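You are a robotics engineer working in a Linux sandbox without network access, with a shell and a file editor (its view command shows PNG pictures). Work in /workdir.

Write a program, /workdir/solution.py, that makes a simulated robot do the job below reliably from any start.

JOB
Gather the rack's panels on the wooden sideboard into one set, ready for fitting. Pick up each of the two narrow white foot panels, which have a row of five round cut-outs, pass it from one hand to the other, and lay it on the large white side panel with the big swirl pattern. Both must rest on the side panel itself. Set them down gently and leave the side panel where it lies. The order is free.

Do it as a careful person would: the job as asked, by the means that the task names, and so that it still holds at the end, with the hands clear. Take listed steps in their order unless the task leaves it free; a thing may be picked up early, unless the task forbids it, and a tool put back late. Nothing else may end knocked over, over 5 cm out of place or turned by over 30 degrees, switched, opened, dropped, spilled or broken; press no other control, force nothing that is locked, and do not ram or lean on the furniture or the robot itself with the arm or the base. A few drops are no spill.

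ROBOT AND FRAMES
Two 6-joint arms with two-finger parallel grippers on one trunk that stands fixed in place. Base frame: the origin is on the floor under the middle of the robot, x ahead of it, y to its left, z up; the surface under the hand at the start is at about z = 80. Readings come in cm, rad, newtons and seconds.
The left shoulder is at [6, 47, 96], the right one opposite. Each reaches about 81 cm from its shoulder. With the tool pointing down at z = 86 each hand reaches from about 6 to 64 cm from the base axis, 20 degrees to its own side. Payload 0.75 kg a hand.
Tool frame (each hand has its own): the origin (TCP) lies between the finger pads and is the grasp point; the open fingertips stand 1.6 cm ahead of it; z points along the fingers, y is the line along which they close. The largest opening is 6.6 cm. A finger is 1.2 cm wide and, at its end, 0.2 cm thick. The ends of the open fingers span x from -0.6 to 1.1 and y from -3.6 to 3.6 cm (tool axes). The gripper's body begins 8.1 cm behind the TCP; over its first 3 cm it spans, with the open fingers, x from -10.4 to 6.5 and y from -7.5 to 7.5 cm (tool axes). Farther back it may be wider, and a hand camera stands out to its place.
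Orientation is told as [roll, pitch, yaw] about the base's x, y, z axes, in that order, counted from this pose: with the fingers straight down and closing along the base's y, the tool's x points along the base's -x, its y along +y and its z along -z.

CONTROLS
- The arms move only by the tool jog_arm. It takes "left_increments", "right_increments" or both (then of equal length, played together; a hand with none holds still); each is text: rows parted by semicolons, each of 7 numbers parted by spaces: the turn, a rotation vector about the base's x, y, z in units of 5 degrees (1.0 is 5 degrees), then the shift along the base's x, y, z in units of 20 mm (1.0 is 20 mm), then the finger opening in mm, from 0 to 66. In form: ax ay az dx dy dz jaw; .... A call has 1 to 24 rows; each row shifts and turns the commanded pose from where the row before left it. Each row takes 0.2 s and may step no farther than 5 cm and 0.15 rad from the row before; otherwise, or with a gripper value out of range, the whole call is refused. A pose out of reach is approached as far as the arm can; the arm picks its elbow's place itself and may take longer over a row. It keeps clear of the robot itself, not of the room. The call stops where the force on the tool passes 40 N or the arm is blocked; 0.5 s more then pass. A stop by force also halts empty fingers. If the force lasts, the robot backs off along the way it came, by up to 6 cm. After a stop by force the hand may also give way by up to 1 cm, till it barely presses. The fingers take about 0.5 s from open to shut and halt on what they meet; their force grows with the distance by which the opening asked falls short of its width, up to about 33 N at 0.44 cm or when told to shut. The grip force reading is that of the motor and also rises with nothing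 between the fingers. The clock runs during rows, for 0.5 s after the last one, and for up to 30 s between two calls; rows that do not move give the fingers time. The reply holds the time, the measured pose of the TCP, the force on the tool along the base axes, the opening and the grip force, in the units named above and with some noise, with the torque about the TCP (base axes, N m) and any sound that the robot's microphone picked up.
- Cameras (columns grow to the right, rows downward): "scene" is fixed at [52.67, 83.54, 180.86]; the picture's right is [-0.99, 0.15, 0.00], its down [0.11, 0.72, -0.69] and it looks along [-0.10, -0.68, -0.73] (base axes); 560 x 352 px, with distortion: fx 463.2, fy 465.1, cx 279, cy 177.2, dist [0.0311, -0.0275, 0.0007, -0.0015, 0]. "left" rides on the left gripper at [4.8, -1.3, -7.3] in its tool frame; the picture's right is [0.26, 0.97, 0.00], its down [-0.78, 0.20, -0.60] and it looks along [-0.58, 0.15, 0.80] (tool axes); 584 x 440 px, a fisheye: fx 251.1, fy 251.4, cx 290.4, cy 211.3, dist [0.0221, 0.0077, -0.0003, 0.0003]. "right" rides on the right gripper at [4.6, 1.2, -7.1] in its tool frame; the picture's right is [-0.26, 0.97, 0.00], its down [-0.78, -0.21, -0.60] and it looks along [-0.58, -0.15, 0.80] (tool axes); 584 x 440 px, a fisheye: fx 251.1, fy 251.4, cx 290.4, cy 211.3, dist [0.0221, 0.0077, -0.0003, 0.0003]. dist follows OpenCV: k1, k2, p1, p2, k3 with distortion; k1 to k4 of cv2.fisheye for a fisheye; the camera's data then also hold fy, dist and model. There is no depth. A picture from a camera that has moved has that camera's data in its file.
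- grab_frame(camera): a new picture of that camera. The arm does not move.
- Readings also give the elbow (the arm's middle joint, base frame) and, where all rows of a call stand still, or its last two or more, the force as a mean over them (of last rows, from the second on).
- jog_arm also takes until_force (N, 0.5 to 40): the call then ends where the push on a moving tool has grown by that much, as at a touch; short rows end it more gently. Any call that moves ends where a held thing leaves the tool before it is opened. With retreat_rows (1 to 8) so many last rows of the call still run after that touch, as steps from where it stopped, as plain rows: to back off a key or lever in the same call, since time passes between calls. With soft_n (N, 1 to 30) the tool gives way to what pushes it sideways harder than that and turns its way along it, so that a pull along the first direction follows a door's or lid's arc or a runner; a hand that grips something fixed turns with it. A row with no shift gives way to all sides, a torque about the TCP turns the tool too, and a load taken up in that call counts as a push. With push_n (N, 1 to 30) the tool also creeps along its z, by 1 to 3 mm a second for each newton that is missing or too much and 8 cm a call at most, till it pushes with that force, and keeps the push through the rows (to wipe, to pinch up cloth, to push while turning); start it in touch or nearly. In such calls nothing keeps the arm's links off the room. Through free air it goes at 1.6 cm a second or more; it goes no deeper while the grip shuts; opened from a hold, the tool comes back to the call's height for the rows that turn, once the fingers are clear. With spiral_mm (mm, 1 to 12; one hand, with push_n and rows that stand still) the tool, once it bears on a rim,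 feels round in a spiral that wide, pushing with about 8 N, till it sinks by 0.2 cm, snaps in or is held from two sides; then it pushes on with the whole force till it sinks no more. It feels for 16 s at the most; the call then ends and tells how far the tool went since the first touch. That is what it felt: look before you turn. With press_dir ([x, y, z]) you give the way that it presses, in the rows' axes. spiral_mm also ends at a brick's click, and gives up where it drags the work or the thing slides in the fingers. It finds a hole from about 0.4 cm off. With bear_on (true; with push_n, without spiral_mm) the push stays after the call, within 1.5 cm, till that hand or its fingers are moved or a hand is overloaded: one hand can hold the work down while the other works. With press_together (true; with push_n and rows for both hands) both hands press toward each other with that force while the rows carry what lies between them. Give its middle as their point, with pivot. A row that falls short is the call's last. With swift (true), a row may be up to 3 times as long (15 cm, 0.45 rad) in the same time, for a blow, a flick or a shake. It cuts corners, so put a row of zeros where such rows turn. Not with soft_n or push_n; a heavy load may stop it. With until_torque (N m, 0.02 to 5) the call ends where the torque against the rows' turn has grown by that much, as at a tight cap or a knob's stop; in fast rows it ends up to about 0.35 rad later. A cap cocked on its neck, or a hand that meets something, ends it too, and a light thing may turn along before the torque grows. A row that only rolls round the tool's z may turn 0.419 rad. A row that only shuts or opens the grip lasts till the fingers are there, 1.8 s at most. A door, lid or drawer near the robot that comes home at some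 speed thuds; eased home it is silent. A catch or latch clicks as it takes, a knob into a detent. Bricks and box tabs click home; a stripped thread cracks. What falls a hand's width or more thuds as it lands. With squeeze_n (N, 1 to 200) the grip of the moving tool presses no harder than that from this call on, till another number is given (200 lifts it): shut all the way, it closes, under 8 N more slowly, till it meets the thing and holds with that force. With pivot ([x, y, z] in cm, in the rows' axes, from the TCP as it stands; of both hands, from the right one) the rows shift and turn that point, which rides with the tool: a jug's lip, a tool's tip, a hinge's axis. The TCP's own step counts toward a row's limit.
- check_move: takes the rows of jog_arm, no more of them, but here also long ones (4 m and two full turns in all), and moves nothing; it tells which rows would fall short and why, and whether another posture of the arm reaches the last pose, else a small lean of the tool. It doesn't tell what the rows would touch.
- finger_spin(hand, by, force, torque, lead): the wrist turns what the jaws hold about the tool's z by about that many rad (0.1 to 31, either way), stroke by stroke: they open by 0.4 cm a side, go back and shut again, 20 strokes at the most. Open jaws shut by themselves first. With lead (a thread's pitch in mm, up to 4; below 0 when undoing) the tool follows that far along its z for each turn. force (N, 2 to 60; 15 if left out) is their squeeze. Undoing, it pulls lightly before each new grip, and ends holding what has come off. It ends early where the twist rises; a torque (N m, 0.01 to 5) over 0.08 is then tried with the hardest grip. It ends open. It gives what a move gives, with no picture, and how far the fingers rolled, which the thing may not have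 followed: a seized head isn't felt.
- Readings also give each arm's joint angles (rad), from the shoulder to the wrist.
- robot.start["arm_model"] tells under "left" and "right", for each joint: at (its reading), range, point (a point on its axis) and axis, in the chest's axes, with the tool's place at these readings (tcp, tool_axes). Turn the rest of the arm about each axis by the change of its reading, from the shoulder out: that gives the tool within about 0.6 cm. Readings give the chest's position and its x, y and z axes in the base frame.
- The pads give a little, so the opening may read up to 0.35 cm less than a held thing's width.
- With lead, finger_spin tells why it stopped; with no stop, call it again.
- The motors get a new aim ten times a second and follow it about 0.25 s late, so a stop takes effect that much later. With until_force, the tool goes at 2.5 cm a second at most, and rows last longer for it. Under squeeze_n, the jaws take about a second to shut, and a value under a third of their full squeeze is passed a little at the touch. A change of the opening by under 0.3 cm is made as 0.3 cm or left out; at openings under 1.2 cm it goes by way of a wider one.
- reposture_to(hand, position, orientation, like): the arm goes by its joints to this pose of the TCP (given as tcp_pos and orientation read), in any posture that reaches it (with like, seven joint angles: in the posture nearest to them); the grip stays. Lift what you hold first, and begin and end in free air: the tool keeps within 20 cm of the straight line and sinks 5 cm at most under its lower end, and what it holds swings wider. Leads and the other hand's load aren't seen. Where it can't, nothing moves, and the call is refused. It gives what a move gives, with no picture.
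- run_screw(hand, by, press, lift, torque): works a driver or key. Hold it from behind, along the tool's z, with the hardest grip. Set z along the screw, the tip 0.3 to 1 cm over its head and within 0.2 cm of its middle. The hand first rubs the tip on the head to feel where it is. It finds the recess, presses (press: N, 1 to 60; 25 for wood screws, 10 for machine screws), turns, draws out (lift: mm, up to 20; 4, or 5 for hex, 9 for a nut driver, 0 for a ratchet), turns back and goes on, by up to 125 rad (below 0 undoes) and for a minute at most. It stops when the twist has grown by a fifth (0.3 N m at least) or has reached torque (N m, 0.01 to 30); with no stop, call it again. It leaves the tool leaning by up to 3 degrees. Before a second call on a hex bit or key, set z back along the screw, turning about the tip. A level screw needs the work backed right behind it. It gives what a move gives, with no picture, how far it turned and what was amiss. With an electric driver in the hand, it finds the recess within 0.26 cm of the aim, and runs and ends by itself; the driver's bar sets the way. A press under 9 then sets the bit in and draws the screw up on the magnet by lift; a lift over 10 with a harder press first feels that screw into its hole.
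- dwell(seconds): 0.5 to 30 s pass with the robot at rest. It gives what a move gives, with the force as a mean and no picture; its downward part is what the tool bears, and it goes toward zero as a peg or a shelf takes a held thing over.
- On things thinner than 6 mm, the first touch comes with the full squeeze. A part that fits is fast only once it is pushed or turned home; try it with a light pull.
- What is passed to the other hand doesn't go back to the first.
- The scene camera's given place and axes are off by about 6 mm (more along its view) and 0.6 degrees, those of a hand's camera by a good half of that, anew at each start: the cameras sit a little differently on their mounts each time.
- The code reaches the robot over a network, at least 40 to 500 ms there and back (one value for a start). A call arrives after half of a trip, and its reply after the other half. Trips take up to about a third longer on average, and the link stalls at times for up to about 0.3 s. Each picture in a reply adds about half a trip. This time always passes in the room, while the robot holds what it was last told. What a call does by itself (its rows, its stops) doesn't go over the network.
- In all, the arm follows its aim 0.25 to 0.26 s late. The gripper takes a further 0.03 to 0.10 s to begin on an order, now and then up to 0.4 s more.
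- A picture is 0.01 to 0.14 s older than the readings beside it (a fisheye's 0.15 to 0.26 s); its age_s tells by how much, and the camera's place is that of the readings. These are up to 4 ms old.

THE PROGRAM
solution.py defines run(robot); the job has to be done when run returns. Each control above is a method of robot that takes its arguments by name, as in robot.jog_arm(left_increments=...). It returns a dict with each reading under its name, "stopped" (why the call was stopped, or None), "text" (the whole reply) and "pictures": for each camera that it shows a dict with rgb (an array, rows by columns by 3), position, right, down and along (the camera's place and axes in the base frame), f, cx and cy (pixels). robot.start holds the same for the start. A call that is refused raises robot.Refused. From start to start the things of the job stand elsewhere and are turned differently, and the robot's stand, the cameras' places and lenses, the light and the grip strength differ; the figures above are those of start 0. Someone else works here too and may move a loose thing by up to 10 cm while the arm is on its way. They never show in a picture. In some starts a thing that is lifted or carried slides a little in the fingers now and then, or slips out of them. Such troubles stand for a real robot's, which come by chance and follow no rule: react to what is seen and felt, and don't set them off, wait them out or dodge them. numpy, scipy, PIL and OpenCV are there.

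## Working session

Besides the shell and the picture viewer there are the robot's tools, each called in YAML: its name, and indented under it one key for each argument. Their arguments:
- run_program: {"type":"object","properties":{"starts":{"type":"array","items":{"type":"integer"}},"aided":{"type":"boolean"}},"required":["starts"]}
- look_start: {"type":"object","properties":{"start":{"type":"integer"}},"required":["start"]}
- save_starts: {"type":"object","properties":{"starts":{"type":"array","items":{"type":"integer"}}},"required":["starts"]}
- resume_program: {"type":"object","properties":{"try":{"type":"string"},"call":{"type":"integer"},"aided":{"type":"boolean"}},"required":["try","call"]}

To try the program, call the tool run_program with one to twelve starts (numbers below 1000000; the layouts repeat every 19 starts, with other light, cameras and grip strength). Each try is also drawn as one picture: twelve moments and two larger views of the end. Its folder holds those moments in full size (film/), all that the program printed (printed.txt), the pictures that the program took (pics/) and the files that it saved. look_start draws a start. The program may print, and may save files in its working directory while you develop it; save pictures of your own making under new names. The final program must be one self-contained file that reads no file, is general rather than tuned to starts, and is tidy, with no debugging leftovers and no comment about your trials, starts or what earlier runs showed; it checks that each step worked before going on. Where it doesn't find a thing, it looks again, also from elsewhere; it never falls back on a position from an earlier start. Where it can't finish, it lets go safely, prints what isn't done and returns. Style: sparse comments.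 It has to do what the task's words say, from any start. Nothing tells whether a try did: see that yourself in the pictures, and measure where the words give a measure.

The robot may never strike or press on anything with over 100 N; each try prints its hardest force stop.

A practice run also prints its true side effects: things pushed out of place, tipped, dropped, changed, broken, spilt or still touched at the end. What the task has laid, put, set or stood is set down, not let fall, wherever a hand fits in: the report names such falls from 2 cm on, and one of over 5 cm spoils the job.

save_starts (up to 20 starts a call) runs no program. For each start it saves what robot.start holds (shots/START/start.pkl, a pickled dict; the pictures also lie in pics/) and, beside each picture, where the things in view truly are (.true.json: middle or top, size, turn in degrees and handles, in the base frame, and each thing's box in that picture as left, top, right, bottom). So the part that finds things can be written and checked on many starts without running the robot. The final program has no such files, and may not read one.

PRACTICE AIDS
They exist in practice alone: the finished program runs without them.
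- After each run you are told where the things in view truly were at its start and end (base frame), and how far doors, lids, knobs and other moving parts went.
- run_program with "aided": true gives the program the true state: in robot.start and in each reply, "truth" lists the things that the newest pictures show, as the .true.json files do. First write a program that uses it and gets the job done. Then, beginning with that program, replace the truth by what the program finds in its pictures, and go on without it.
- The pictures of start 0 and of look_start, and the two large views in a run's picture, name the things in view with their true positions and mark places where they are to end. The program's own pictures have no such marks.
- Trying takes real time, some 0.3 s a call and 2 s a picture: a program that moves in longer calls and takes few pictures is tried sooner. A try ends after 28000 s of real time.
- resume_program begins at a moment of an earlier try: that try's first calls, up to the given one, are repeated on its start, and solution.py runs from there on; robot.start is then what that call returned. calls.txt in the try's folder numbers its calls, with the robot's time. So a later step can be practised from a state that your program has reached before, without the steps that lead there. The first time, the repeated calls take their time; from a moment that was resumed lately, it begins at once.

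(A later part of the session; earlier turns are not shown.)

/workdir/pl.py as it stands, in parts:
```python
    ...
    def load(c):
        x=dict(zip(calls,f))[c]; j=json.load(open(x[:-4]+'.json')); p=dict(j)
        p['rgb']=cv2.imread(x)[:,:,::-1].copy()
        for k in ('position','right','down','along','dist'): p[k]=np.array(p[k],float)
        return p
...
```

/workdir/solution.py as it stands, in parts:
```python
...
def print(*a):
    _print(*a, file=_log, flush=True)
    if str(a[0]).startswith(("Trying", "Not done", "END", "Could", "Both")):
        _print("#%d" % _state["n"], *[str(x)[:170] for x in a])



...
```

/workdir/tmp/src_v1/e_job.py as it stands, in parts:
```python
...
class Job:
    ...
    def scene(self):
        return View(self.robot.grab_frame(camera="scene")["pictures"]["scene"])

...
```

run_program:
  starts: [212,3,22,41,60,79]
  aided: true

```text
start 212: the program ran to its end; ended at 219 s after 112 calls; force stops 0; side effects: none; picture: runs/023_start212/film.png
truly, at the start (base frame, cm): white foot panel middle [53.0, 25.5, 81.4], turned 90.0 degrees; white side panel middle [53.0, 0.0, 81.5], turned 180.0 degrees; white foot panel middle [47.3, -33.1, 81.5], turned -123.0 degrees; blue liner cloth middle [53.0, -33.9, 80.1], its own corners [[66.2, -58.6, 80.1], [65.8, -10.7, 80.1], [40.1, -9.7, 80.1], [40.5, -57.6, 80.1]], 100% lying open; top sideboard drawer middle [47.4, -20.0, 63.1], slid to 0.0 (shut 0.0, open 28.8); tape measure middle [65.0, 43.0, 83.3], turned 180.0 degrees
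truly, at the end (base frame, cm): white foot panel middle [53.0, -7.6, 83.7], turned -91.0 degrees; white side panel middle [52.9, 0.0, 81.5], turned 180.0 degrees; white foot panel middle [53.1, 7.8, 83.6], turned 90.0 degrees; blue liner cloth middle [53.0, -33.9, 80.1], its own corners [[66.2, -58.7, 80.1], [65.8, -10.7, 80.1], [40.1, -9.7, 80.1], [40.5, -57.6, 80.1]], 100% lying open; tape measure middle [65.0, 43.0, 83.3], turned 180.0 degrees; desk lamp plug middle [73.8, -59.0, 93.0], turned -90.0 degrees; top sideboard drawer middle [47.4, -20.0, 63.1], slid to 0.0 (shut 0.0, open 28.8); desk lamp cord middle [71.0, -68.7, 81.7]; desk lamp middle [54.0, -76.0, 102.8], turned -120.0 degrees
truly, parts that move: top sideboard drawer slides from 0 (shut) to 288 (open) mm: 0 at the start, 0 to 0 on the way, 0 at the end; left sideboard door turns from 0 (shut) to 108 (open) degrees: 0 at the start, 0 to 0 on the way, 0 at the end
#112 Both foot panels lie on the side panel.
#112 END t 219.2 calls 112

start 3: the program ran to its end; ended at 208 s after 114 calls; force stops 0; side effects: none; picture: runs/023_start3/film.png
truly, at the start (base frame, cm): white foot panel middle [53.0, 25.5, 81.4], turned 90.0 degrees; white side panel middle [53.0, 0.0, 81.5], turned 180.0 degrees; white foot panel middle [47.3, -33.1, 81.5], turned -123.0 degrees; tape measure middle [65.0, 43.0, 83.3], turned 180.0 degrees; blue liner cloth middle [53.0, -33.9, 80.1], its own corners [[66.2, -58.6, 80.1], [65.8, -10.7, 80.1], [40.1, -9.7, 80.1], [40.5, -57.6, 80.1]], 100% lying open
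truly, at the end (base frame, cm): white foot panel middle [53.4, -7.5, 83.7], turned -91.0 degrees; white side panel middle [52.9, 0.0, 81.5], turned -180.0 degrees; white foot panel middle [53.0, 8.0, 83.6], turned 90.0 degrees; blue liner cloth middle [53.0, -33.9, 80.1], its own corners [[66.2, -58.6, 80.1], [65.8, -10.7, 80.1], [40.1, -9.7, 80.1], [40.5, -57.6, 80.1]], 100% lying open; tape measure middle [65.0, 43.0, 83.3], turned 180.0 degrees; desk lamp plug middle [73.8, -59.0, 93.0], turned -90.0 degrees; top sideboard drawer middle [47.4, -20.0, 63.1], slid to 0.0 (shut 0.0, open 28.8); desk lamp cord middle [71.0, -68.7, 81.7]; desk lamp middle [54.0, -76.0, 102.8], turned -120.0 degrees
truly, parts that move: top sideboard drawer slides from 0 (shut) to 288 (open) mm: 0 at the start, 0 to 0 on the way, 0 at the end; left sideboard door turns from 0 (shut) to 108 (open) degrees: 0 at the start, 0 to 0 on the way, 0 at the end
#114 Both foot panels lie on the side panel.
#114 END t 208.4 calls 114

start 22: the program ran to its end; ended at 201 s after 108 calls; force stops 0; side effects: none; picture: runs/023_start22/film.png
truly, at the start (base frame, cm): white foot panel middle [53.0, 25.5, 81.4], turned 90.0 degrees; white side panel middle [53.0, 0.0, 81.5], turned 180.0 degrees; white foot panel middle [47.3, -33.1, 81.5], turned -123.0 degrees; blue liner cloth middle [53.0, -33.9, 80.1], its own corners [[66.2, -58.6, 80.1], [65.8, -10.7, 80.1], [40.1, -9.7, 80.1], [40.5, -57.6, 80.1]], 100% lying open; tape measure middle [65.0, 43.0, 83.3], turned 180.0 degrees
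truly, at the end (base frame, cm): white foot panel middle [53.7, -7.8, 83.7], turned -90.0 degrees; white side panel middle [53.0, 0.1, 81.5], turned -180.0 degrees; white foot panel middle [53.5, 7.9, 83.6], turned 90.0 degrees; blue liner cloth middle [53.0, -33.9, 80.1], its own corners [[66.2, -58.7, 80.1], [65.8, -10.7, 80.1], [40.1, -9.7, 80.1], [40.5, -57.6, 80.1]], 100% lying open; tape measure middle [65.0, 43.0, 83.3], turned 180.0 degrees; desk lamp plug middle [73.8, -59.0, 93.0], turned -90.0 degrees; top sideboard drawer middle [47.4, -20.0, 63.1], slid to 0.0 (shut 0.0, open 28.8); desk lamp cord middle [71.0, -68.7, 81.7]; desk lamp middle [54.0, -76.0, 102.8], turned -120.0 degrees
truly, parts that move: top sideboard drawer slides from 0 (shut) to 288 (open) mm: 0 at the start, 0 to 0 on the way, 0 at the end; left sideboard door turns from 0 (shut) to 108 (open) degrees: 0 at the start, 0 to 0 on the way, 0 at the end
#108 Both foot panels lie on the side panel.
#108 END t 201.1 calls 108

start 41: the program ran to its end; ended at 232 s after 114 calls; force stops 0; side effects: none; picture: runs/023_start41/film.png
truly, at the start (base frame, cm): white foot panel middle [53.0, 25.5, 81.4], turned 90.0 degrees; white side panel middle [53.0, 0.0, 81.5], turned 180.0 degrees; white foot panel middle [47.3, -33.1, 81.5], turned -123.0 degrees; blue liner cloth middle [53.0, -33.9, 80.1], its own corners [[66.2, -58.6, 80.1], [65.8, -10.7, 80.1], [40.1, -9.7, 80.1], [40.5, -57.6, 80.1]], 100% lying open; top sideboard drawer middle [47.4, -20.0, 63.1], slid to 0.0 (shut 0.0, open 28.8)
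truly, at the end (base frame, cm): white foot panel middle [53.1, -7.7, 83.7], turned -91.0 degrees; white side panel middle [52.9, 0.0, 81.5], turned 180.0 degrees; white foot panel middle [53.1, 7.7, 83.6], turned 89.0 degrees; blue liner cloth middle [53.0, -33.8, 80.1], its own corners [[66.4, -58.5, 80.1], [65.8, -10.7, 80.1], [40.1, -9.7, 80.1], [40.6, -57.6, 80.1]], 100% lying open; tape measure middle [65.0, 43.0, 83.3], turned 180.0 degrees; desk lamp plug middle [73.8, -59.0, 93.0], turned -90.0 degrees; top sideboard drawer middle [47.4, -20.0, 63.1], slid to 0.0 (shut 0.0, open 28.8); desk lamp cord middle [71.0, -68.7, 81.7]; desk lamp middle [54.0, -76.0, 102.8], turned -120.0 degrees
truly, parts that move: top sideboard drawer slides from 0 (shut) to 288 (open) mm: 0 at the start, 0 to 0 on the way, 0 at the end; left sideboard door turns from 0 (shut) to 108 (open) degrees: 0 at the start, 0 to 0 on the way, 0 at the end
#114 Both foot panels lie on the side panel.
#114 END t 232.1 calls 114

start 60: the program ran to its end; ended at 231 s after 129 calls; force stops 1, the hardest at 40 N; side effects: none; picture: runs/023_start60/film.png
truly, at the start (base frame, cm): white foot panel middle [53.0, 25.5, 81.4], turned 90.0 degrees; white side panel middle [53.0, 0.0, 81.5], turned 180.0 degrees; white foot panel middle [47.3, -33.1, 81.5], turned -123.0 degrees; tape measure middle [65.0, 43.0, 83.3], turned 180.0 degrees; blue liner cloth middle [53.0, -33.9, 80.1], its own corners [[66.2, -58.6, 80.1], [65.8, -10.7, 80.1], [40.1, -9.7, 80.1], [40.5, -57.6, 80.1]], 100% lying open
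truly, at the end (base frame, cm): white foot panel middle [53.3, -7.9, 83.7], turned -91.0 degrees; white side panel middle [52.9, 0.0, 81.5], turned -180.0 degrees; white foot panel middle [53.0, 8.1, 83.6], turned 90.0 degrees; blue liner cloth middle [53.0, -33.8, 80.1], its own corners [[66.2, -58.6, 80.1], [65.8, -10.7, 80.1], [40.1, -9.7, 80.1], [40.5, -57.5, 80.1]], 100% lying open; tape measure middle [65.0, 43.0, 83.3], turned 180.0 degrees; desk lamp plug middle [73.8, -59.0, 93.0], turned -90.0 degrees; top sideboard drawer middle [47.4, -20.0, 63.1], slid to 0.0 (shut 0.0, open 28.8); desk lamp cord middle [71.0, -68.7, 81.7]; desk lamp middle [54.0, -76.0, 102.8], turned -120.0 degrees
truly, parts that move: top sideboard drawer slides from 0 (shut) to 288 (open) mm: 0 at the start, 0 to 0 on the way, 0 at the end; left sideboard door turns from 0 (shut) to 108 (open) degrees: 0 at the start, 0 to 0 on the way, 0 at the end; middle sideboard drawer slides from 0 (shut) to 288 (open) mm: 0 at the start, 0 to 0 on the way, 0 at the end
#69 Trying again: the right arm stopped: stopped in row 2 (right hand): the force on the tool passed its limit at 40 N (the readings are from after the stop); the commanded pose is now the
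#129 Both foot panels lie on the side panel.
#129 END t 230.4 calls 129

start 79: the program ran to its end; ended at 265 s after 144 calls; force stops 0; side effects: basket liner was pushed out of place; picture: runs/023_start79/film.png
truly, at the start (base frame, cm): white foot panel middle [53.0, 25.5, 81.4], turned 90.0 degrees; white side panel middle [53.0, 0.0, 81.5], turned -180.0 degrees; white foot panel middle [47.3, -33.1, 81.5], turned -123.0 degrees; blue liner cloth middle [53.0, -33.8, 80.1], its own corners [[66.2, -58.6, 80.1], [65.8, -10.7, 80.1], [40.1, -9.7, 80.1], [40.5, -57.6, 80.1]], 100% lying open; top sideboard drawer middle [47.4, -20.0, 63.1], slid to 0.0 (shut 0.0, open 28.8)
truly, at the end (base frame, cm): white foot panel middle [51.9, -2.1, 83.6], turned -85.0 degrees; white side panel middle [50.6, 5.5, 81.5], turned -174.0 degrees; white foot panel middle [53.2, 8.5, 85.0], turned 89.0 degrees; tape measure middle [65.0, 43.1, 83.3], turned -180.0 degrees; desk lamp plug middle [73.8, -59.0, 93.0], turned -90.0 degrees; blue liner cloth middle [44.8, 2.8, 82.4], its own corners [[48.3, 13.0, 81.5], [60.7, -3.2, 82.9], [40.1, -9.6, 80.1], [55.6, 4.3, 82.5]], 39% lying open; top sideboard drawer middle [47.4, -20.0, 63.1], slid to 0.0 (shut 0.0, open 28.8); desk lamp cord middle [71.0, -68.6, 81.7]; desk lamp middle [54.0, -76.0, 102.8], turned -120.0 degrees
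truly, parts that move: top sideboard drawer slides from 0 (shut) to 288 (open) mm: 0 at the start, 0 to 0 on the way, 0 at the end; left sideboard door turns from 0 (shut) to 108 (open) degrees: 0 at the start, 0 to 0 on the way, 0 at the end
#95 Trying again: the side panel does not show
#100 Trying again: the side panel does not show
#105 Trying again: the side panel does not show
#110 Trying again: the side panel does not show
#115 Trying again: the side panel does not show
#120 Trying again: the side panel does not show
#125 Trying again: the side panel does not show
#130 Trying again: the side panel does not show
#144 Not done (too many tries): 1 of the 2 foot panels still to be laid.
#144 END t 264.9 calls 144
```

```bash
cd /workdir && grep -n "CLOTH" runs/023_start*/log.txt | cut -c1-120; awk '/== find_foot right/{p=1} p{print; n++} n>48{exit}' runs/023_start79/log.txt | cut -c1-200
```

```text
runs/023_start212/log.txt:7:      CLOTH [([53.0, -33.9, 80.1], 80.2)]
runs/023_start22/log.txt:7:      CLOTH [([53.0, -33.9, 80.1], 80.2)]
runs/023_start3/log.txt:7:      CLOTH [([53.0, -33.9, 80.1], 80.2)]
runs/023_start41/log.txt:7:      CLOTH [([53.0, -33.9, 80.1], 80.2)]
runs/023_start41/log.txt:205:      CLOTH [([53.0, -33.8, 80.1], 80.2)]
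runs/023_start60/log.txt:7:      CLOTH [([53.0, -33.9, 80.1], 80.2)]
runs/023_start60/log.txt:228:      CLOTH [([53.0, -33.9, 80.1], 80.3)]
runs/023_start60/log.txt:250:      CLOTH [([53.0, -33.9, 80.1], 80.2)]
runs/023_start60/log.txt:258:      CLOTH [([53.0, -33.8, 80.1], 80.2)]
runs/023_start79/log.txt:7:      CLOTH [([53.0, -33.8, 80.1], 80.2)]
runs/023_start79/log.txt:217:      CLOTH [([53.1, -33.8, 80.1], 80.3)]
runs/023_start79/log.txt:227:      CLOTH [([50.1, 1.0, 84.6], 92.2)]
runs/023_start79/log.txt:234:      CLOTH [([50.0, 1.1, 84.6], 92.2)]
runs/023_start79/log.txt:241:      CLOTH [([49.9, 1.2, 84.6], 92.2)]
runs/023_start79/log.txt:253:      CLOTH [([50.0, 1.2, 84.3], 91.5)]
runs/023_start79/log.txt:261:      CLOTH [([49.9, 1.3, 84.1], 91.1)]
runs/023_start79/log.txt:274:      CLOTH [([49.9, 1.3, 84.1], 91.2)]
runs/023_start79/log.txt:283:      CLOTH [([44.7, 2.4, 83.3], 89.7)]
runs/023_start79/log.txt:290:      CLOTH [([44.7, 2.4, 83.3], 89.6)]
runs/023_start79/log.txt:307:      CLOTH [([44.6, 2.3, 83.3], 89.8)]
runs/023_start79/log.txt:314:      CLOTH [([44.6, 2.3, 83.3], 89.7)]
runs/023_start79/log.txt:331:      CLOTH [([44.7, 2.4, 83.3], 89.7)]
runs/023_start79/log.txt:338:      CLOTH [([44.7, 2.4, 83.3], 89.6)]
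runs/023_start79/log.txt:355:      CLOTH [([44.7, 2.4, 83.2], 89.3)]
runs/023_start79/log.txt:362:      CLOTH [([44.7, 2.4, 83.2], 89.2)]
runs/023_start79/log.txt:379:      CLOTH [([44.7, 2.4, 83.2], 89.4)]
runs/023_start79/log.txt:386:      CLOTH [([44.7, 2.4, 83.2], 89.3)]
runs/023_start79/log.txt:409:      CLOTH [([44.7, 2.4, 83.2], 89.2)]
runs/023_start79/log.txt:426:      CLOTH [([44.7, 2.4, 83.3], 89.6)]
runs/023_start79/log.txt:433:      CLOTH [([44.7, 2.4, 83.3], 89.5)]
runs/023_start79/log.txt:450:      CLOTH [([44.7, 2.4, 83.2], 89.1)]
== find_foot right
  #59 t105.8 r rows2 -> [47.33, -36.05, 97.44] F[-3.3, -1.9, -7.0] w6.61 g0 
  #60 pic right
      find FOOT 0.9s 628/0.93/0 [48.84 -33.41 80.23 | r-0.8 p-4.4 y-31.0] [628, 237, -53, -86, -122, -146, -232]
== take right [48.84 -33.41 80.23 | r-0.8 p-4.4 y-31.0]
  #61 t109.5 r rows9 -> [36.68, -30.08, 89.13] F[1.0, -0.2, 4.5] w6.61 g0 
  #62 pic right
      find FOOT 0.3s 587/0.87/0 [48.58 -30.83 81.53 | r1.0 p-3.1 y-28.6] [585, -111, -117, -141, -147, -159, -281]
      find FOOT 0.6s 587/0.87/0 [48.58 -30.83 81.52 | r1.0 p-3.1 y-28.6] [585, 35, -49, -138, -149, -150, -281]
      off_grip [ 1.2  -1.33  6.63] [-0.84 -2.77 -2.37]
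  #63 t112.0 r rows3 -> [37.41, -28.91, 86.47] F[-9.3, -7.2, 2.8] w2.59 g0 
      nudge [ 0.7   1.16 -2.8 ] err [0.05 0.08 0.1 ] [ 0.2 -0.1 -0.2] dq [ -20   80   -6   25 -103  -37] got [-20  82 -12  26 -96 -39] way [ 1.  1.  1. -1.  1.  1.] sag [0.21 0.24 0.05]
  #64 pic right
      find FOOT 0.3s 353/0.93/0 [48.45 -30.79 81.39 | r1.4 p-2.9 y-28.5] [353, 353, 353, 353, 353, -65, -72]
      off_grip [0.24 0.17 4.06] [-0.24 -0.24 -0.33]
  #65 t114.4 r rows6 -> [38.07, -29.42, 83.92] F[0.3, 2.5, 6.9] w2.59 g0 
      nudge [ 0.67 -0.5  -2.52] err [-0.02 -0.02 -0.06] [-0.   0.   0.1] dq [-29  61  23 -41 -89  30] got [-28  65  19 -49 -89  37] way [-1.  1. -1.  1. -1. -1.] sag [0.28 0.28 0.1 ]
  #66 pic right
      find FOOT 0.2s 302/0.90/0 [48.16 -30.70 81.26 | r1.6 p-2.6 y-28.2] [302, 302, 302, 302, -39, -47]
      off_grip [0.3  0.06 1.56] [-0.26 -0.33 -0.15]
  #67 t116.5 r rows4 -> [38.51, -29.6, 82.45] F[0.5, 2.5, 7.3] w2.59 g0 
      nudge [ 0.3  -0.19 -1.54] err [0.15 0.04 0.03] [ 0.1 -0.3  0.2] dq [-14  40   9 -27 -52  24] got [-17  40   9 -35 -54  24] way [-1.  1.  1. -1. -1.  1.] sag [0.28 0.28 0.1 ]
      TRUTH [('foot', [53.4, -7.7, 83.7], -91.0, 0), ('side', [53.0, 0.0, 81.5], 180.0, 0), ('foot', [47.3, -33.1, 81.5], -123.0, 0)]
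  #68 pic right
      find FOOT 0.2s 295/0.90/0 [48.07 -30.64 81.19 | r2.0 p-2.5 y-28.2] [295, 295, 294, 39]
      off_grip [0.29 0.07 0.14] [-0.18 -0.27  0.21]
  #69 t118.1 r rows2 -> [38.53, -29.58, 82.45] F[2.6, 2.7, 2.9] w2.59 g0 
  #70 t119.8 r rows4 -> [38.52, -29.6, 82.44] F[-0.3, 1.5, 1.7] w0.24 g24 
== check_grip right
      CLOTH [([53.1, -33.8, 80.1], 80.3)]
      TRUTH [('foot', [53.4, -7.7, 83.7], -91.0, 0), ('side', [53.0, 0.0, 81.5], 180.0, 0), ('foot', [47.4, -33.0, 81.5], -122.0, 1)]
  #71 pic right
      find FOOT 0.2s 231/0.96/0 [48.16 -30.45 81.16 | r2.3 p-2.4 y-27.3] [231, 231, 231, 231, -48]
      off_grip [ 0.24 -0.    0.14] [-0.59 -0.5  -0.41]
== hand_over right left
== carry right [44.00 0.00 90.50 | r0.0 p0.0 y90.0]
  #72 t125.9 r rows24 -> [44.36, -16.82, 92.37] F[-11.8, -8.5, -1.8] w0.21 g24 
  #73 t128.2 r rows8 -> [48.03, -9.18, 92.14] F[-17.3, -12.8, -3.1] w0.21 g24 
== check_grip right
      CLOTH [([50.1, 1.0, 84.6], 92.2)]
      TRUTH [('foot', [52.4, -2.9, 83.6], -84.0, 0), ('side', [51.0, 4.7, 81.5], -173.0, 0), ('foot', [45.2, -1.3, 92.7], -1.0, 6)]
  #74 pic right
      find FOOT 0.2s 174/0.78/0 [44.37 -0.21 90.42 | r2.8 p-0.2 y89.8] [174, 174, 174, 8]
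      off_grip [ 0.29 -0.02  0.24] [-1.71 -0.37 -0.4 ]
== take left [44.37 -0.21 90.42 | r-2.8 p0.2 y-90.2] right
  #75 t132.0 l rows13 -> [48.7, 11.47, 99.37] F[-21.0, 14.6, -7.4] w6.61 g0 
      CLOTH [([50.0, 1.1, 84.6], 92.2)]
  #76 pic left
      find FOOT 0.4s 506/0.75/0 [44.41 -1.55 92.07 | r-7.6 p2.0 y-91.6] [488, -44, -73, -133, -158, -162, -215]
```

```bash
cd /workdir && awk '/== find_foot right/{p=1} p{print; n++} n>62{exit}' runs/023_start60/log.txt | cut -c1-220
```

```text
== find_foot right
  #59 t110.2 r rows2 -> [48.36, -37.76, 97.34] F[5.6, 0.9, -1.8] w6.60 g0 
  #60 pic right
      find FOOT 0.8s 591/0.93/0 [48.63 -33.62 79.96 | r-1.4 p-4.1 y-31.3] [591, -45, -60, -107, -143, -177, -181]
== take right [48.63 -33.62 79.96 | r-1.4 p-4.1 y-31.3]
  #61 t113.6 r rows8 -> [36.57, -30.18, 89.16] F[2.0, -0.4, 4.4] w6.60 g0 
  #62 pic right
      find FOOT 0.3s 554/0.87/0 [48.56 -30.86 81.38 | r0.7 p-2.7 y-28.9] [552, 550, -139, -147, -149, -195, -269]
      find FOOT 0.8s 553/0.87/0 [48.56 -30.86 81.38 | r0.8 p-2.7 y-28.9] [552, 93, 46, -27, -50, -139, -156]
      off_grip [ 1.21 -1.5   6.66] [-1.24 -3.61 -2.38]
  #63 t116.3 r rows3 -> [37.51, -28.81, 86.36] F[-7.1, -4.6, 3.5] w2.60 g0 
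      nudge [ 0.78  1.27 -2.83] err [0.12 0.14 0.04] [ 0.3 -0.  -0.1] dq [ -28   80  -11   43 -111  -55] got [ -30   85  -22   52 -110  -66] way [ 1.  1.  1. -1.  1.  1.] sag [ 0.21  0.14 -0.23]
  #64 pic right
      find FOOT 0.2s 355/0.94/0 [48.45 -30.90 81.24 | r1.0 p-2.6 y-28.7] [354, 354, 354, 354, 354, -74]
      off_grip [0.22 0.31 3.95] [ 0.    0.07 -0.25]
  #65 t118.8 r rows6 -> [38.04, -29.6, 83.86] F[-0.2, 1.5, 6.8] w2.60 g0 
      nudge [ 0.55 -0.61 -2.42] err [-0.07 -0.14 -0.05] [-0.3  0.3 -0.3] dq [-25  56  26 -46 -82  35] got [-28  63  21 -47 -72  36] way [-1.  1. -1.  1. -1. -1.] sag [ 0.34  0.3  -0.18]
  #66 pic right
      find FOOT 0.2s 294/0.93/0 [48.17 -30.80 81.15 | r1.4 p-2.3 y-28.6] [294, 294, 294, 293, -52, -52]
      off_grip [ 0.29 -0.09  1.52] [-0.9  -0.12 -0.41]
  #67 t120.8 r rows4 -> [38.33, -29.67, 82.45] F[-1.1, 1.4, 8.7] w2.60 g0 
      nudge [ 0.34 -0.06 -1.51] err [-0.05 -0.    0.08] [ 0.  -0.2 -0.1] dq [-13  36  15 -33 -65  30] got [-10  35  15 -42 -63  40] way [-1.  1.  1. -1. -1.  1.] sag [ 0.34  0.3  -0.18]
      TRUTH [('foot', [53.3, -7.9, 83.6], -91.0, 0), ('side', [52.9, 0.0, 81.5], 180.0, 0), ('foot', [47.3, -33.1, 81.5], -123.0, 0)]
  #68 pic right
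      find FOOT 0.2s 262/0.89/0 [48.10 -30.73 81.07 | r1.8 p-2.3 y-28.4] [262, 262, 262, 261, -45]
      off_grip [ 0.16 -0.03  0.17] [-0.34 -0.28 -0.19]
  #69 t122.5 r rows2 -> [38.54, -29.69, 82.7] F[1.4, 0.6, 3.2] w2.60 g0 stopped in row 2 (right hand): the force on the tool passed its limit at 40 N (the readings are from after the stop); the commanded pose is now the 
Trying again: the right arm stopped: stopped in row 2 (right hand): the force on the tool passed its limit at 40 N (the readings are from after the stop); the commanded pose is now the measured one
== back_off right left
== park left
  #70 t123.6 l rows2 -> [48.81, 34.13, 97.75] F[6.9, -2.9, 4.9] w6.60 g0 
  #71 t124.6 r rows2 -> [38.64, -29.47, 82.55] F[-7.6, -7.2, 3.8] w2.60 g0 
  #72 t126.1 r rows4 -> [38.67, -29.44, 82.55] F[-7.2, -5.1, 4.2] w2.60 g0 
  #73 t127.6 r rows4 -> [38.1, -29.16, 82.95] F[5.9, 4.0, -9.5] w2.60 g0 
      nudge [-0.46  0.2   1.2 ] err [-0.11  0.08 -0.8 ] [-0.5  0.8  0.4] dq [ 13 -38   2  29  34 -24] got [ 16 -14   0  28  28 -22] way [0. 0. 0. 0. 0. 0.] sag [0.2  0.01 0.43]
  #74 t129.2 r rows5 -> [35.28, -28.04, 89.61] F[1.8, -0.1, -9.8] w2.60 g0 
== park right
  #75 t131.5 r rows8 -> [48.4, -37.7, 97.94] F[-12.7, -2.1, -3.7] w6.60 g0 
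== find_foot right
  #76 t133.0 r rows4 -> [42.36, -34.41, 97.4] F[14.8, 3.9, 1.4] w6.60 g0 
      CLOTH [([53.0, -33.9, 80.1], 80.3)]
      TRUTH [('foot', [53.3, -7.9, 83.6], -91.0, 0), ('side', [52.9, 0.0, 81.5], 180.0, 0), ('foot', [47.8, -32.3, 81.5], -119.0, 0)]
  #77 pic right
      find FOOT 0.7s 771/0.91/0 [49.28 -32.39 80.52 | r-1.2 p-4.0 y-26.7] [769, 40, -43, -45, -60, -65, -133]
== take right [49.28 -32.39 80.52 | r-1.2 p-4.0 y-26.7]
  #78 t136.5 r rows9 -> [37.06, -29.94, 89.29] F[1.8, -0.1, 4.1] w6.60 g0 
  #79 pic right
      find FOOT 0.3s 593/0.88/0 [48.99 -30.04 81.38 | r0.4 p-2.8 y-24.6] [591, -87, -103, -147, -147, -247, -325]
      find FOOT 0.6s 593/0.87/0 [48.99 -30.04 81.38 | r0.5 p-2.8 y-24.6] [591, 590, 43, -140, -151, -154, -325]
      off_grip [ 1.2  -1.18  6.81] [-0.85 -2.41 -2.05]
  #80 t139.0 r rows3 -> [37.52, -29.17, 86.12] F[-6.7, -3.5, 3.2] w2.60 g0 
      nudge [ 0.59  1.02 -2.99] err [-0.19 -0.22 -0.18] [-0.2  0.1 -0. ] dq [ -17   83    1   16 -104  -22] got [ -19   85    3   13 -104  -24] way [ 1.  1.  1. -1.  1.  1.] sag [0.08 0.01 0.38]
  #81 pic right
      find FOOT 0.2s 339/0.95/0 [48.76 -29.93 81.22 | r0.8 p-2.6 y-24.3] [339, 338, 338, 338, 338, -56, -71]
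      off_grip [ 0.14 -0.22  3.74] [-0.65 -0.14 -0.2 ]
  #82 t141.2 r rows5 -> [38.27, -29.27, 83.81] F[0.9, 2.3, 7.2] w2.60 g0 
      nudge [ 0.81 -0.11 -2.2 ] err [-0.08  0.01 -0.1 ] [-0.1 -0.  -0.1] dq [-23  62   9 -37 -81  31] got [-20  66   7 -45 -79  42] way [-1.   1.  -0.3  1.  -1.  -1. ] sag [0.21 0.01 0.47]
  #83 pic right
      find FOOT 0.2s 299/0.91/0 [48.54 -29.85 81.14 | r1.1 p-2.4 y-24.2] [299, 299, 299, 298, -48, -55]
      off_grip [0.14 0.01 1.46] [-0.42 -0.27 -0.29]
  #84 t143.2 r rows4 -> [38.72, -29.5, 82.46] F[-1.3, 1.0, 7.8] w2.60 g0 
      nudge [ 0.42 -0.18 -1.44] err [ 0.02 -0.03  0.1 ] [-0.1  0.2  0.2] dq [-17  39   7 -26 -53  18] got [-21  37   5 -23 -49   9] way [-1.  1.  1. -1. -1.  1.] sag [0.21 0.01 0.47]
      CLOTH [([53.0, -33.9, 80.1], 80.2)]
```

```bash
cd /workdir && python3 - <<'E'
import pickle
for run,ts in (('023_start60',(120.8,122.5)),('023_start79',(116.5,118.1,119.8)),('023_start212',None),):
    st,J=pickle.load(open('runs/%s/jogs.pkl'%run,'rb'))
    for kw,r in J:
        if ts and any(abs(r['t']-t)<0.06 for t in ts):
            print(run,r['t'],kw,r['right_tcp_pos'],r['right_orientation'],r['right_torque'],[l for l in r['text'].splitlines() if not l.startswith(('t:','left','right_','chest'))])
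E
cat > exp.py <<'E'
import sys
open('/workdir/solution.py','w').write('''
import numpy as np
def run(robot):
    def jog(rows,**k):
        r=robot.jog_arm(right_increments=";".join(" ".join("%%.5f"%%n for n in row) for row in rows),**k); print(r["right_tcp_pos"],r["right_ft_force"],r["right_width"],(r["stopped"] or "")[:30]); return r
    def look():
        r=robot.grab_frame(camera="right")
        t=r.get("truth",[])
        f=min((x for x in t if x["name"]=="white foot panel"),key=lambda x:x["centre"][1])
        print("   ",[(x["centre"],x["top_z"]) for x in t if "liner" in x["name"]],f["centre"],f["yaw"],f["tilt"],f["foot_top_z"])
    def still(jaw,n=4,**k): return jog([[0]*6+[jaw]]*n,**k)
    def up(dz,jaw,n=2): return jog([[0,0,0,0,0,dz/2/n,jaw]]*n+[[0]*6+[jaw]])
    def step(row,k=1,jaw=26): return jog([[k*x for x in row]+[jaw],[0]*6+[jaw]])
    %s
'''%sys.argv[1])
E
python3 exp.py 'look(); still(26,2); look(); still(26,10); look(); up(0.5,26); look(); up(0.5,26); look()'
```

```text
023_start60 120.8 {'right_increments': '0.04989 -0.02162 0.03132 0.05713 -0.01159 -0.24889 26.00000;0.04989 -0.02162 0.03132 0.05713 -0.01159 -0.24889 26.00000;0.04989 -0.02162 0.03132 0.05713 -0.01159 -0.24889 26.00000;0.00000 0.00000 0.00000 0.00000 0.00000 0.00000 26.00000'} [38.33, -29.67, 82.45] [0.028, -0.392, -0.51] [-0.29, 0.17, -0.24] ["right joints allow a turn about the tool's z of: [1.396, -4.712]"]
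023_start60 122.5 {'right_increments': '0.05702 -0.11958 -0.00335 0.05157 0.06986 0.22628 26.00000;0.00000 0.00000 0.00000 0.00000 0.00000 0.00000 26.00000'} [38.54, -29.69, 82.7] [0.037, -0.393, -0.508] [-0.16, 0.16, -0.18] ["right joints allow a turn about the tool's z of: [1.396, -4.712]", 'stops so far: 1, the hardest at 40 N', 'stopped in row 2 (right hand): the force on the tool passed its limit at 40 N (the readings are from after the stop); the commanded pose is now the measured one']
023_start79 116.5 {'right_increments': '0.02158 0.00693 0.01321 0.04779 -0.03591 -0.25071 26.00000;0.02158 0.00693 0.01321 0.04779 -0.03591 -0.25071 26.00000;0.02158 0.00693 0.01321 0.04779 -0.03591 -0.25071 26.00000;0.00000 0.00000 0.00000 0.00000 0.00000 0.00000 26.00000'} [38.51, -29.6, 82.45] [0.035, -0.398, -0.501] [-0.14, 0.11, -0.13] ["right joints allow a turn about the tool's z of: [1.396, -4.712]"]
023_start79 118.1 {'right_increments': '0.07893 -0.12566 0.05570 0.12555 0.09334 0.22471 26.00000;0.00000 0.00000 0.00000 0.00000 0.00000 0.00000 26.00000'} [38.53, -29.58, 82.45] [0.033, -0.4, -0.494] [-0.31, 0.11, -0.12] ["right joints allow a turn about the tool's z of: [1.396, -4.712]"]
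023_start79 119.8 {'right_increments': '0.00000 0.00000 0.00000 0.00000 0.00000 0.00000 0.00000;0.00000 0.00000 0.00000 0.00000 0.00000 0.00000 0.00000;0.00000 0.00000 0.00000 0.00000 0.00000 0.00000 0.00000;0.00000 0.00000 0.00000 0.00000 0.00000 0.00000 0.00000'} [38.52, -29.6, 82.44] [0.033, -0.398, -0.496] [-0.17, 0.06, -0.01] ["right joints allow a turn about the tool's z of: [1.396, -4.712]"]
```

resume_program:
  try: "023_start60"
  call: 68
  aided: true

```text
start 60: the program ran to its end; ended at 129 s after 9 calls; force stops 0; side effects: none; picture: runs/024_start60/film.png
truly, at the start (base frame, cm): white foot panel middle [53.0, 25.5, 81.4], turned 90.0 degrees; white side panel middle [53.0, 0.0, 81.5], turned 180.0 degrees; white foot panel middle [47.3, -33.1, 81.5], turned -123.0 degrees; tape measure middle [65.0, 43.0, 83.3], turned 180.0 degrees; blue liner cloth middle [53.0, -33.9, 80.1], its own corners [[66.2, -58.6, 80.1], [65.8, -10.7, 80.1], [40.1, -9.7, 80.1], [40.5, -57.6, 80.1]], 100% lying open
truly, at the end (base frame, cm): white foot panel middle [53.3, -7.9, 83.6], turned -91.0 degrees; white side panel middle [52.9, 0.0, 81.5], turned 180.0 degrees; white foot panel middle [47.7, -32.5, 81.5], turned -119.0 degrees; blue liner cloth middle [53.0, -33.9, 80.1], its own corners [[66.2, -58.6, 80.1], [65.8, -10.7, 80.1], [40.1, -9.7, 80.1], [40.5, -57.6, 80.1]], 100% lying open; tape measure middle [65.0, 43.0, 83.3], turned 180.0 degrees; top sideboard drawer middle [47.4, -20.0, 63.1], slid to 0.0 (shut 0.0, open 28.8)
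truly, parts that move: top sideboard drawer slides from 0 (shut) to 288 (open) mm: 0 at the start, 0 to 0 on the way, 0 at the end; left sideboard door turns from 0 (shut) to 108 (open) degrees: 0 at the start, 0 to 0 on the way, 0 at the end
    [([53.0, -33.9, 80.1], 80.2)] [47.3, -33.1, 81.5] -123.0 0 [80.1, 83.0]
[38.33, -29.68, 82.4] [-2.0, 1.0, 8.1] 2.6 
    [([53.0, -33.9, 80.1], 80.2)] [47.3, -33.2, 81.5] -123.0 1 [80.0, 83.0]
[38.32, -29.68, 82.38] [-1.7, 0.0, 7.3] 2.6 
    [([53.0, -33.9, 80.1], 80.2)] [47.3, -33.2, 81.5] -123.0 1 [80.0, 83.1]
[38.41, -29.66, 82.71] [0.8, 0.8, 3.0] 2.6 
    [([53.0, -33.9, 80.1], 80.2)] [47.7, -32.5, 81.5] -119.0 0 [80.1, 83.0]
[38.15, -29.85, 82.67] [3.7, 2.0, -4.4] 2.6 
    [([53.0, -33.9, 80.1], 80.2)] [47.7, -32.5, 81.5] -119.0 0 [80.1, 83.0]
```

```bash
cd /workdir && python3 exp.py 'd=[0.02783,-0.01623,0.00026,0.0849,-0.00957,-0.2428]; look(); jog([[x*0.55 for x in d]+[26]]*3+[[0]*6+[26]]); look(); still(26,5); look(); still(0); look(); up(1.5,0); look(); up(4,0); look()'
```

```text
(no output)
```

resume_program:
  try: "015_start212"
  call: 74
  aided: true

```text
start 212: the program ran to its end; ended at 148 s after 11 calls; force stops 0; side effects: foot panel is still touched; picture: runs/025_start212/film.png
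truly, at the start (base frame, cm): white foot panel middle [53.0, 25.5, 81.4], turned 90.0 degrees; white side panel middle [53.0, 0.0, 81.5], turned 180.0 degrees; white foot panel middle [47.3, -33.1, 81.5], turned -123.0 degrees; blue liner cloth middle [53.0, -33.9, 80.1], its own corners [[66.2, -58.6, 80.1], [65.8, -10.7, 80.1], [40.1, -9.7, 80.1], [40.5, -57.6, 80.1]], 100% lying open; top sideboard drawer middle [47.4, -20.0, 63.1], slid to 0.0 (shut 0.0, open 28.8); tape measure middle [65.0, 43.0, 83.3], turned 180.0 degrees
truly, at the end (base frame, cm): white foot panel middle [53.5, -7.5, 83.7], turned -91.0 degrees; white side panel middle [52.9, 0.0, 81.5], turned -180.0 degrees; white foot panel middle [46.6, -33.3, 85.3], turned -123.0 degrees; blue liner cloth middle [53.1, -33.6, 80.4], its own corners [[67.2, -56.7, 80.1], [65.8, -10.7, 80.1], [40.1, -9.7, 80.1], [41.4, -57.6, 80.1]], 99% lying open; tape measure middle [65.0, 43.0, 83.3], turned 180.0 degrees; top sideboard drawer middle [47.4, -20.0, 63.1], slid to 0.0 (shut 0.0, open 28.8)
truly, parts that move: top sideboard drawer slides from 0 (shut) to 288 (open) mm: 0 at the start, 0 to 0 on the way, 0 at the end
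    [([53.0, -33.9, 80.1], 80.2)] [47.3, -33.1, 81.5] -123.0 0 [80.1, 83.0]
[38.03, -29.79, 82.86] [-3.0, -2.7, 5.1] 2.58 
    [([53.0, -33.9, 80.1], 80.2)] [47.3, -33.1, 81.5] -123.0 0 [80.1, 83.0]
[38.04, -29.78, 82.85] [-4.6, -2.3, 5.0] 2.58 
    [([53.0, -33.9, 80.1], 80.2)] [47.3, -33.1, 81.5] -123.0 0 [80.1, 83.0]
[38.1, -29.73, 82.83] [-4.6, -1.0, 3.9] 0.23 
    [([53.0, -33.9, 80.1], 80.4)] [47.2, -33.3, 81.5] -123.0 0 [80.1, 83.0]
[37.7, -30.03, 83.06] [0.7, 0.9, -10.8] 0.23 
    [([53.0, -33.8, 80.1], 80.8)] [46.7, -33.5, 81.7] -123.0 1 [80.1, 83.3]
[37.7, -30.01, 87.0] [0.5, 1.0, -9.9] 0.23 
    [([53.1, -33.6, 80.4], 83.9)] [46.5, -33.3, 85.3] -123.0 2 [83.3, 87.4]
```

```bash
cd /workdir && python3 - <<'E'
import cv2,glob,numpy as np
f=[x for x in sorted(glob.glob('runs/025_start212/pics/*.png')) if '/000_' not in x]
print(f, sorted(glob.glob('runs/025_start212/film/*')))
ims=[cv2.resize(cv2.imread(x)[20:320,120:480],None,fx=2.3,fy=2.3,interpolation=cv2.INTER_CUBIC) for x in f[-4:]]
cv2.imwrite('tmp/a.png',np.vstack([np.hstack(ims[:2]),np.hstack(ims[2:])]))
E
```

```text
['runs/025_start212/pics/096_right.png', 'runs/025_start212/pics/097_right.png', 'runs/025_start212/pics/099_right.png', 'runs/025_start212/pics/101_right.png', 'runs/025_start212/pics/103_right.png', 'runs/025_start212/pics/106_right.png', 'runs/025_start212/pics/108_right.png'] ['runs/025_start212/film/00_137s.png', 'runs/025_start212/film/01_137s.png', 'runs/025_start212/film/02_137s.png', 'runs/025_start212/film/03_146s.png', 'runs/025_start212/film/04_146s.png', 'runs/025_start212/film/05_146s.png', 'runs/025_start212/film/06_146s.png', 'runs/025_start212/film/07_146s.png', 'runs/025_start212/film/08_146s.png', 'runs/025_start212/film/09_148s.png', 'runs/025_start212/film/10_148s.png',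 'runs/025_start212/film/11_148s.png']
```

View /workdir/tmp/a.png

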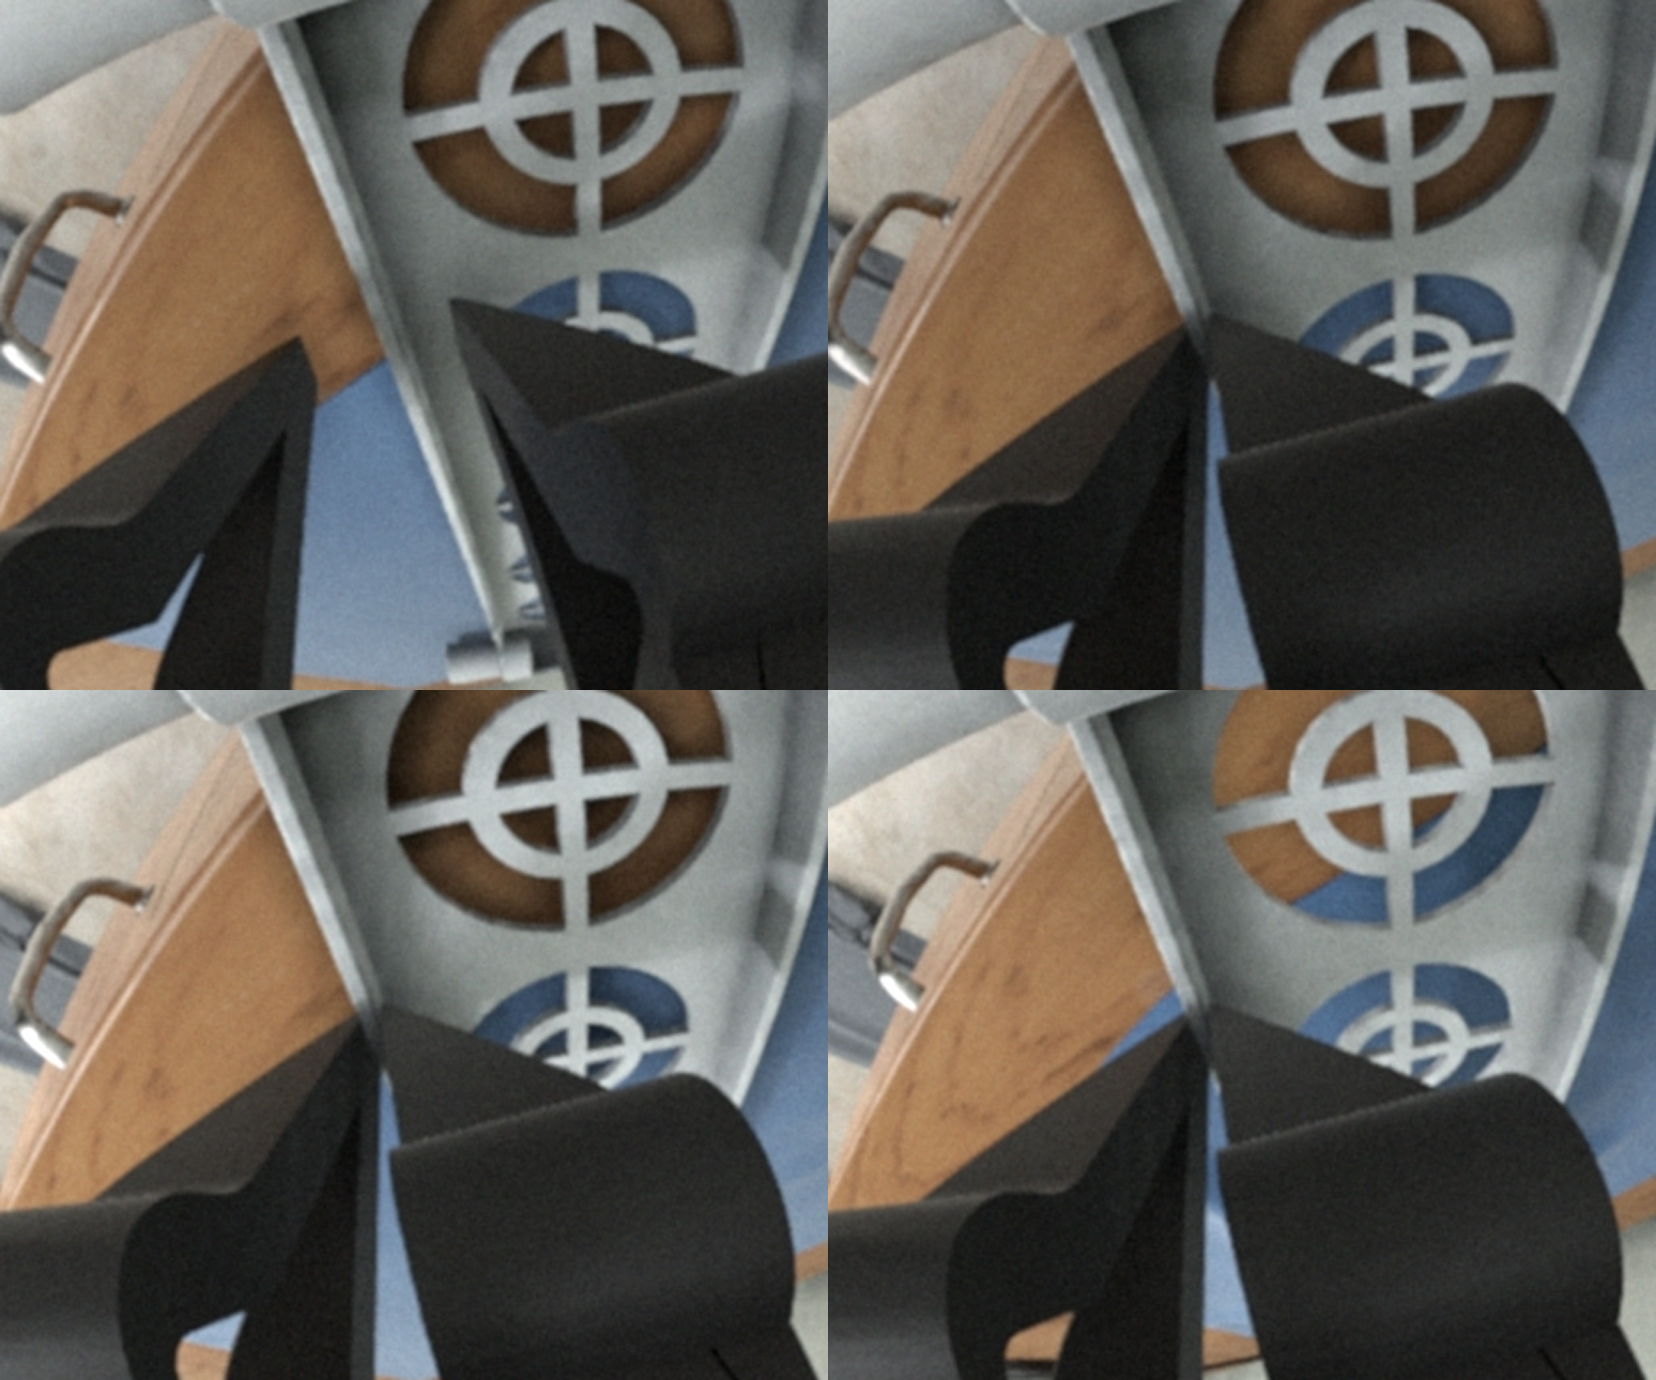

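```bash
cd /workdir && python3 - <<'E'
import cv2,glob,numpy as np
f=sorted(glob.glob('runs/016_start212/pics/*scene.png')); print(f)
a=cv2.imread(f[0])[40:150,230:380]; b=cv2.imread(f[-1])[40:150,230:380]
top=cv2.resize(np.hstack([a,b]),None,fx=5.5,fy=5.5,interpolation=cv2.INTER_CUBIC)
g=cv2.imread('runs/025_start212/film.png'); print(g.shape)
g=g[g.shape[0]//2:]; g=cv2.resize(g,(top.shape[1],int(g.shape[0]*top.shape[1]/g.shape[1])))
cv2.imwrite('tmp/a.png',np.vstack([top,g]))
E
```

```text
['runs/016_start212/pics/108_scene.png']
(1000, 1280, 3)
```

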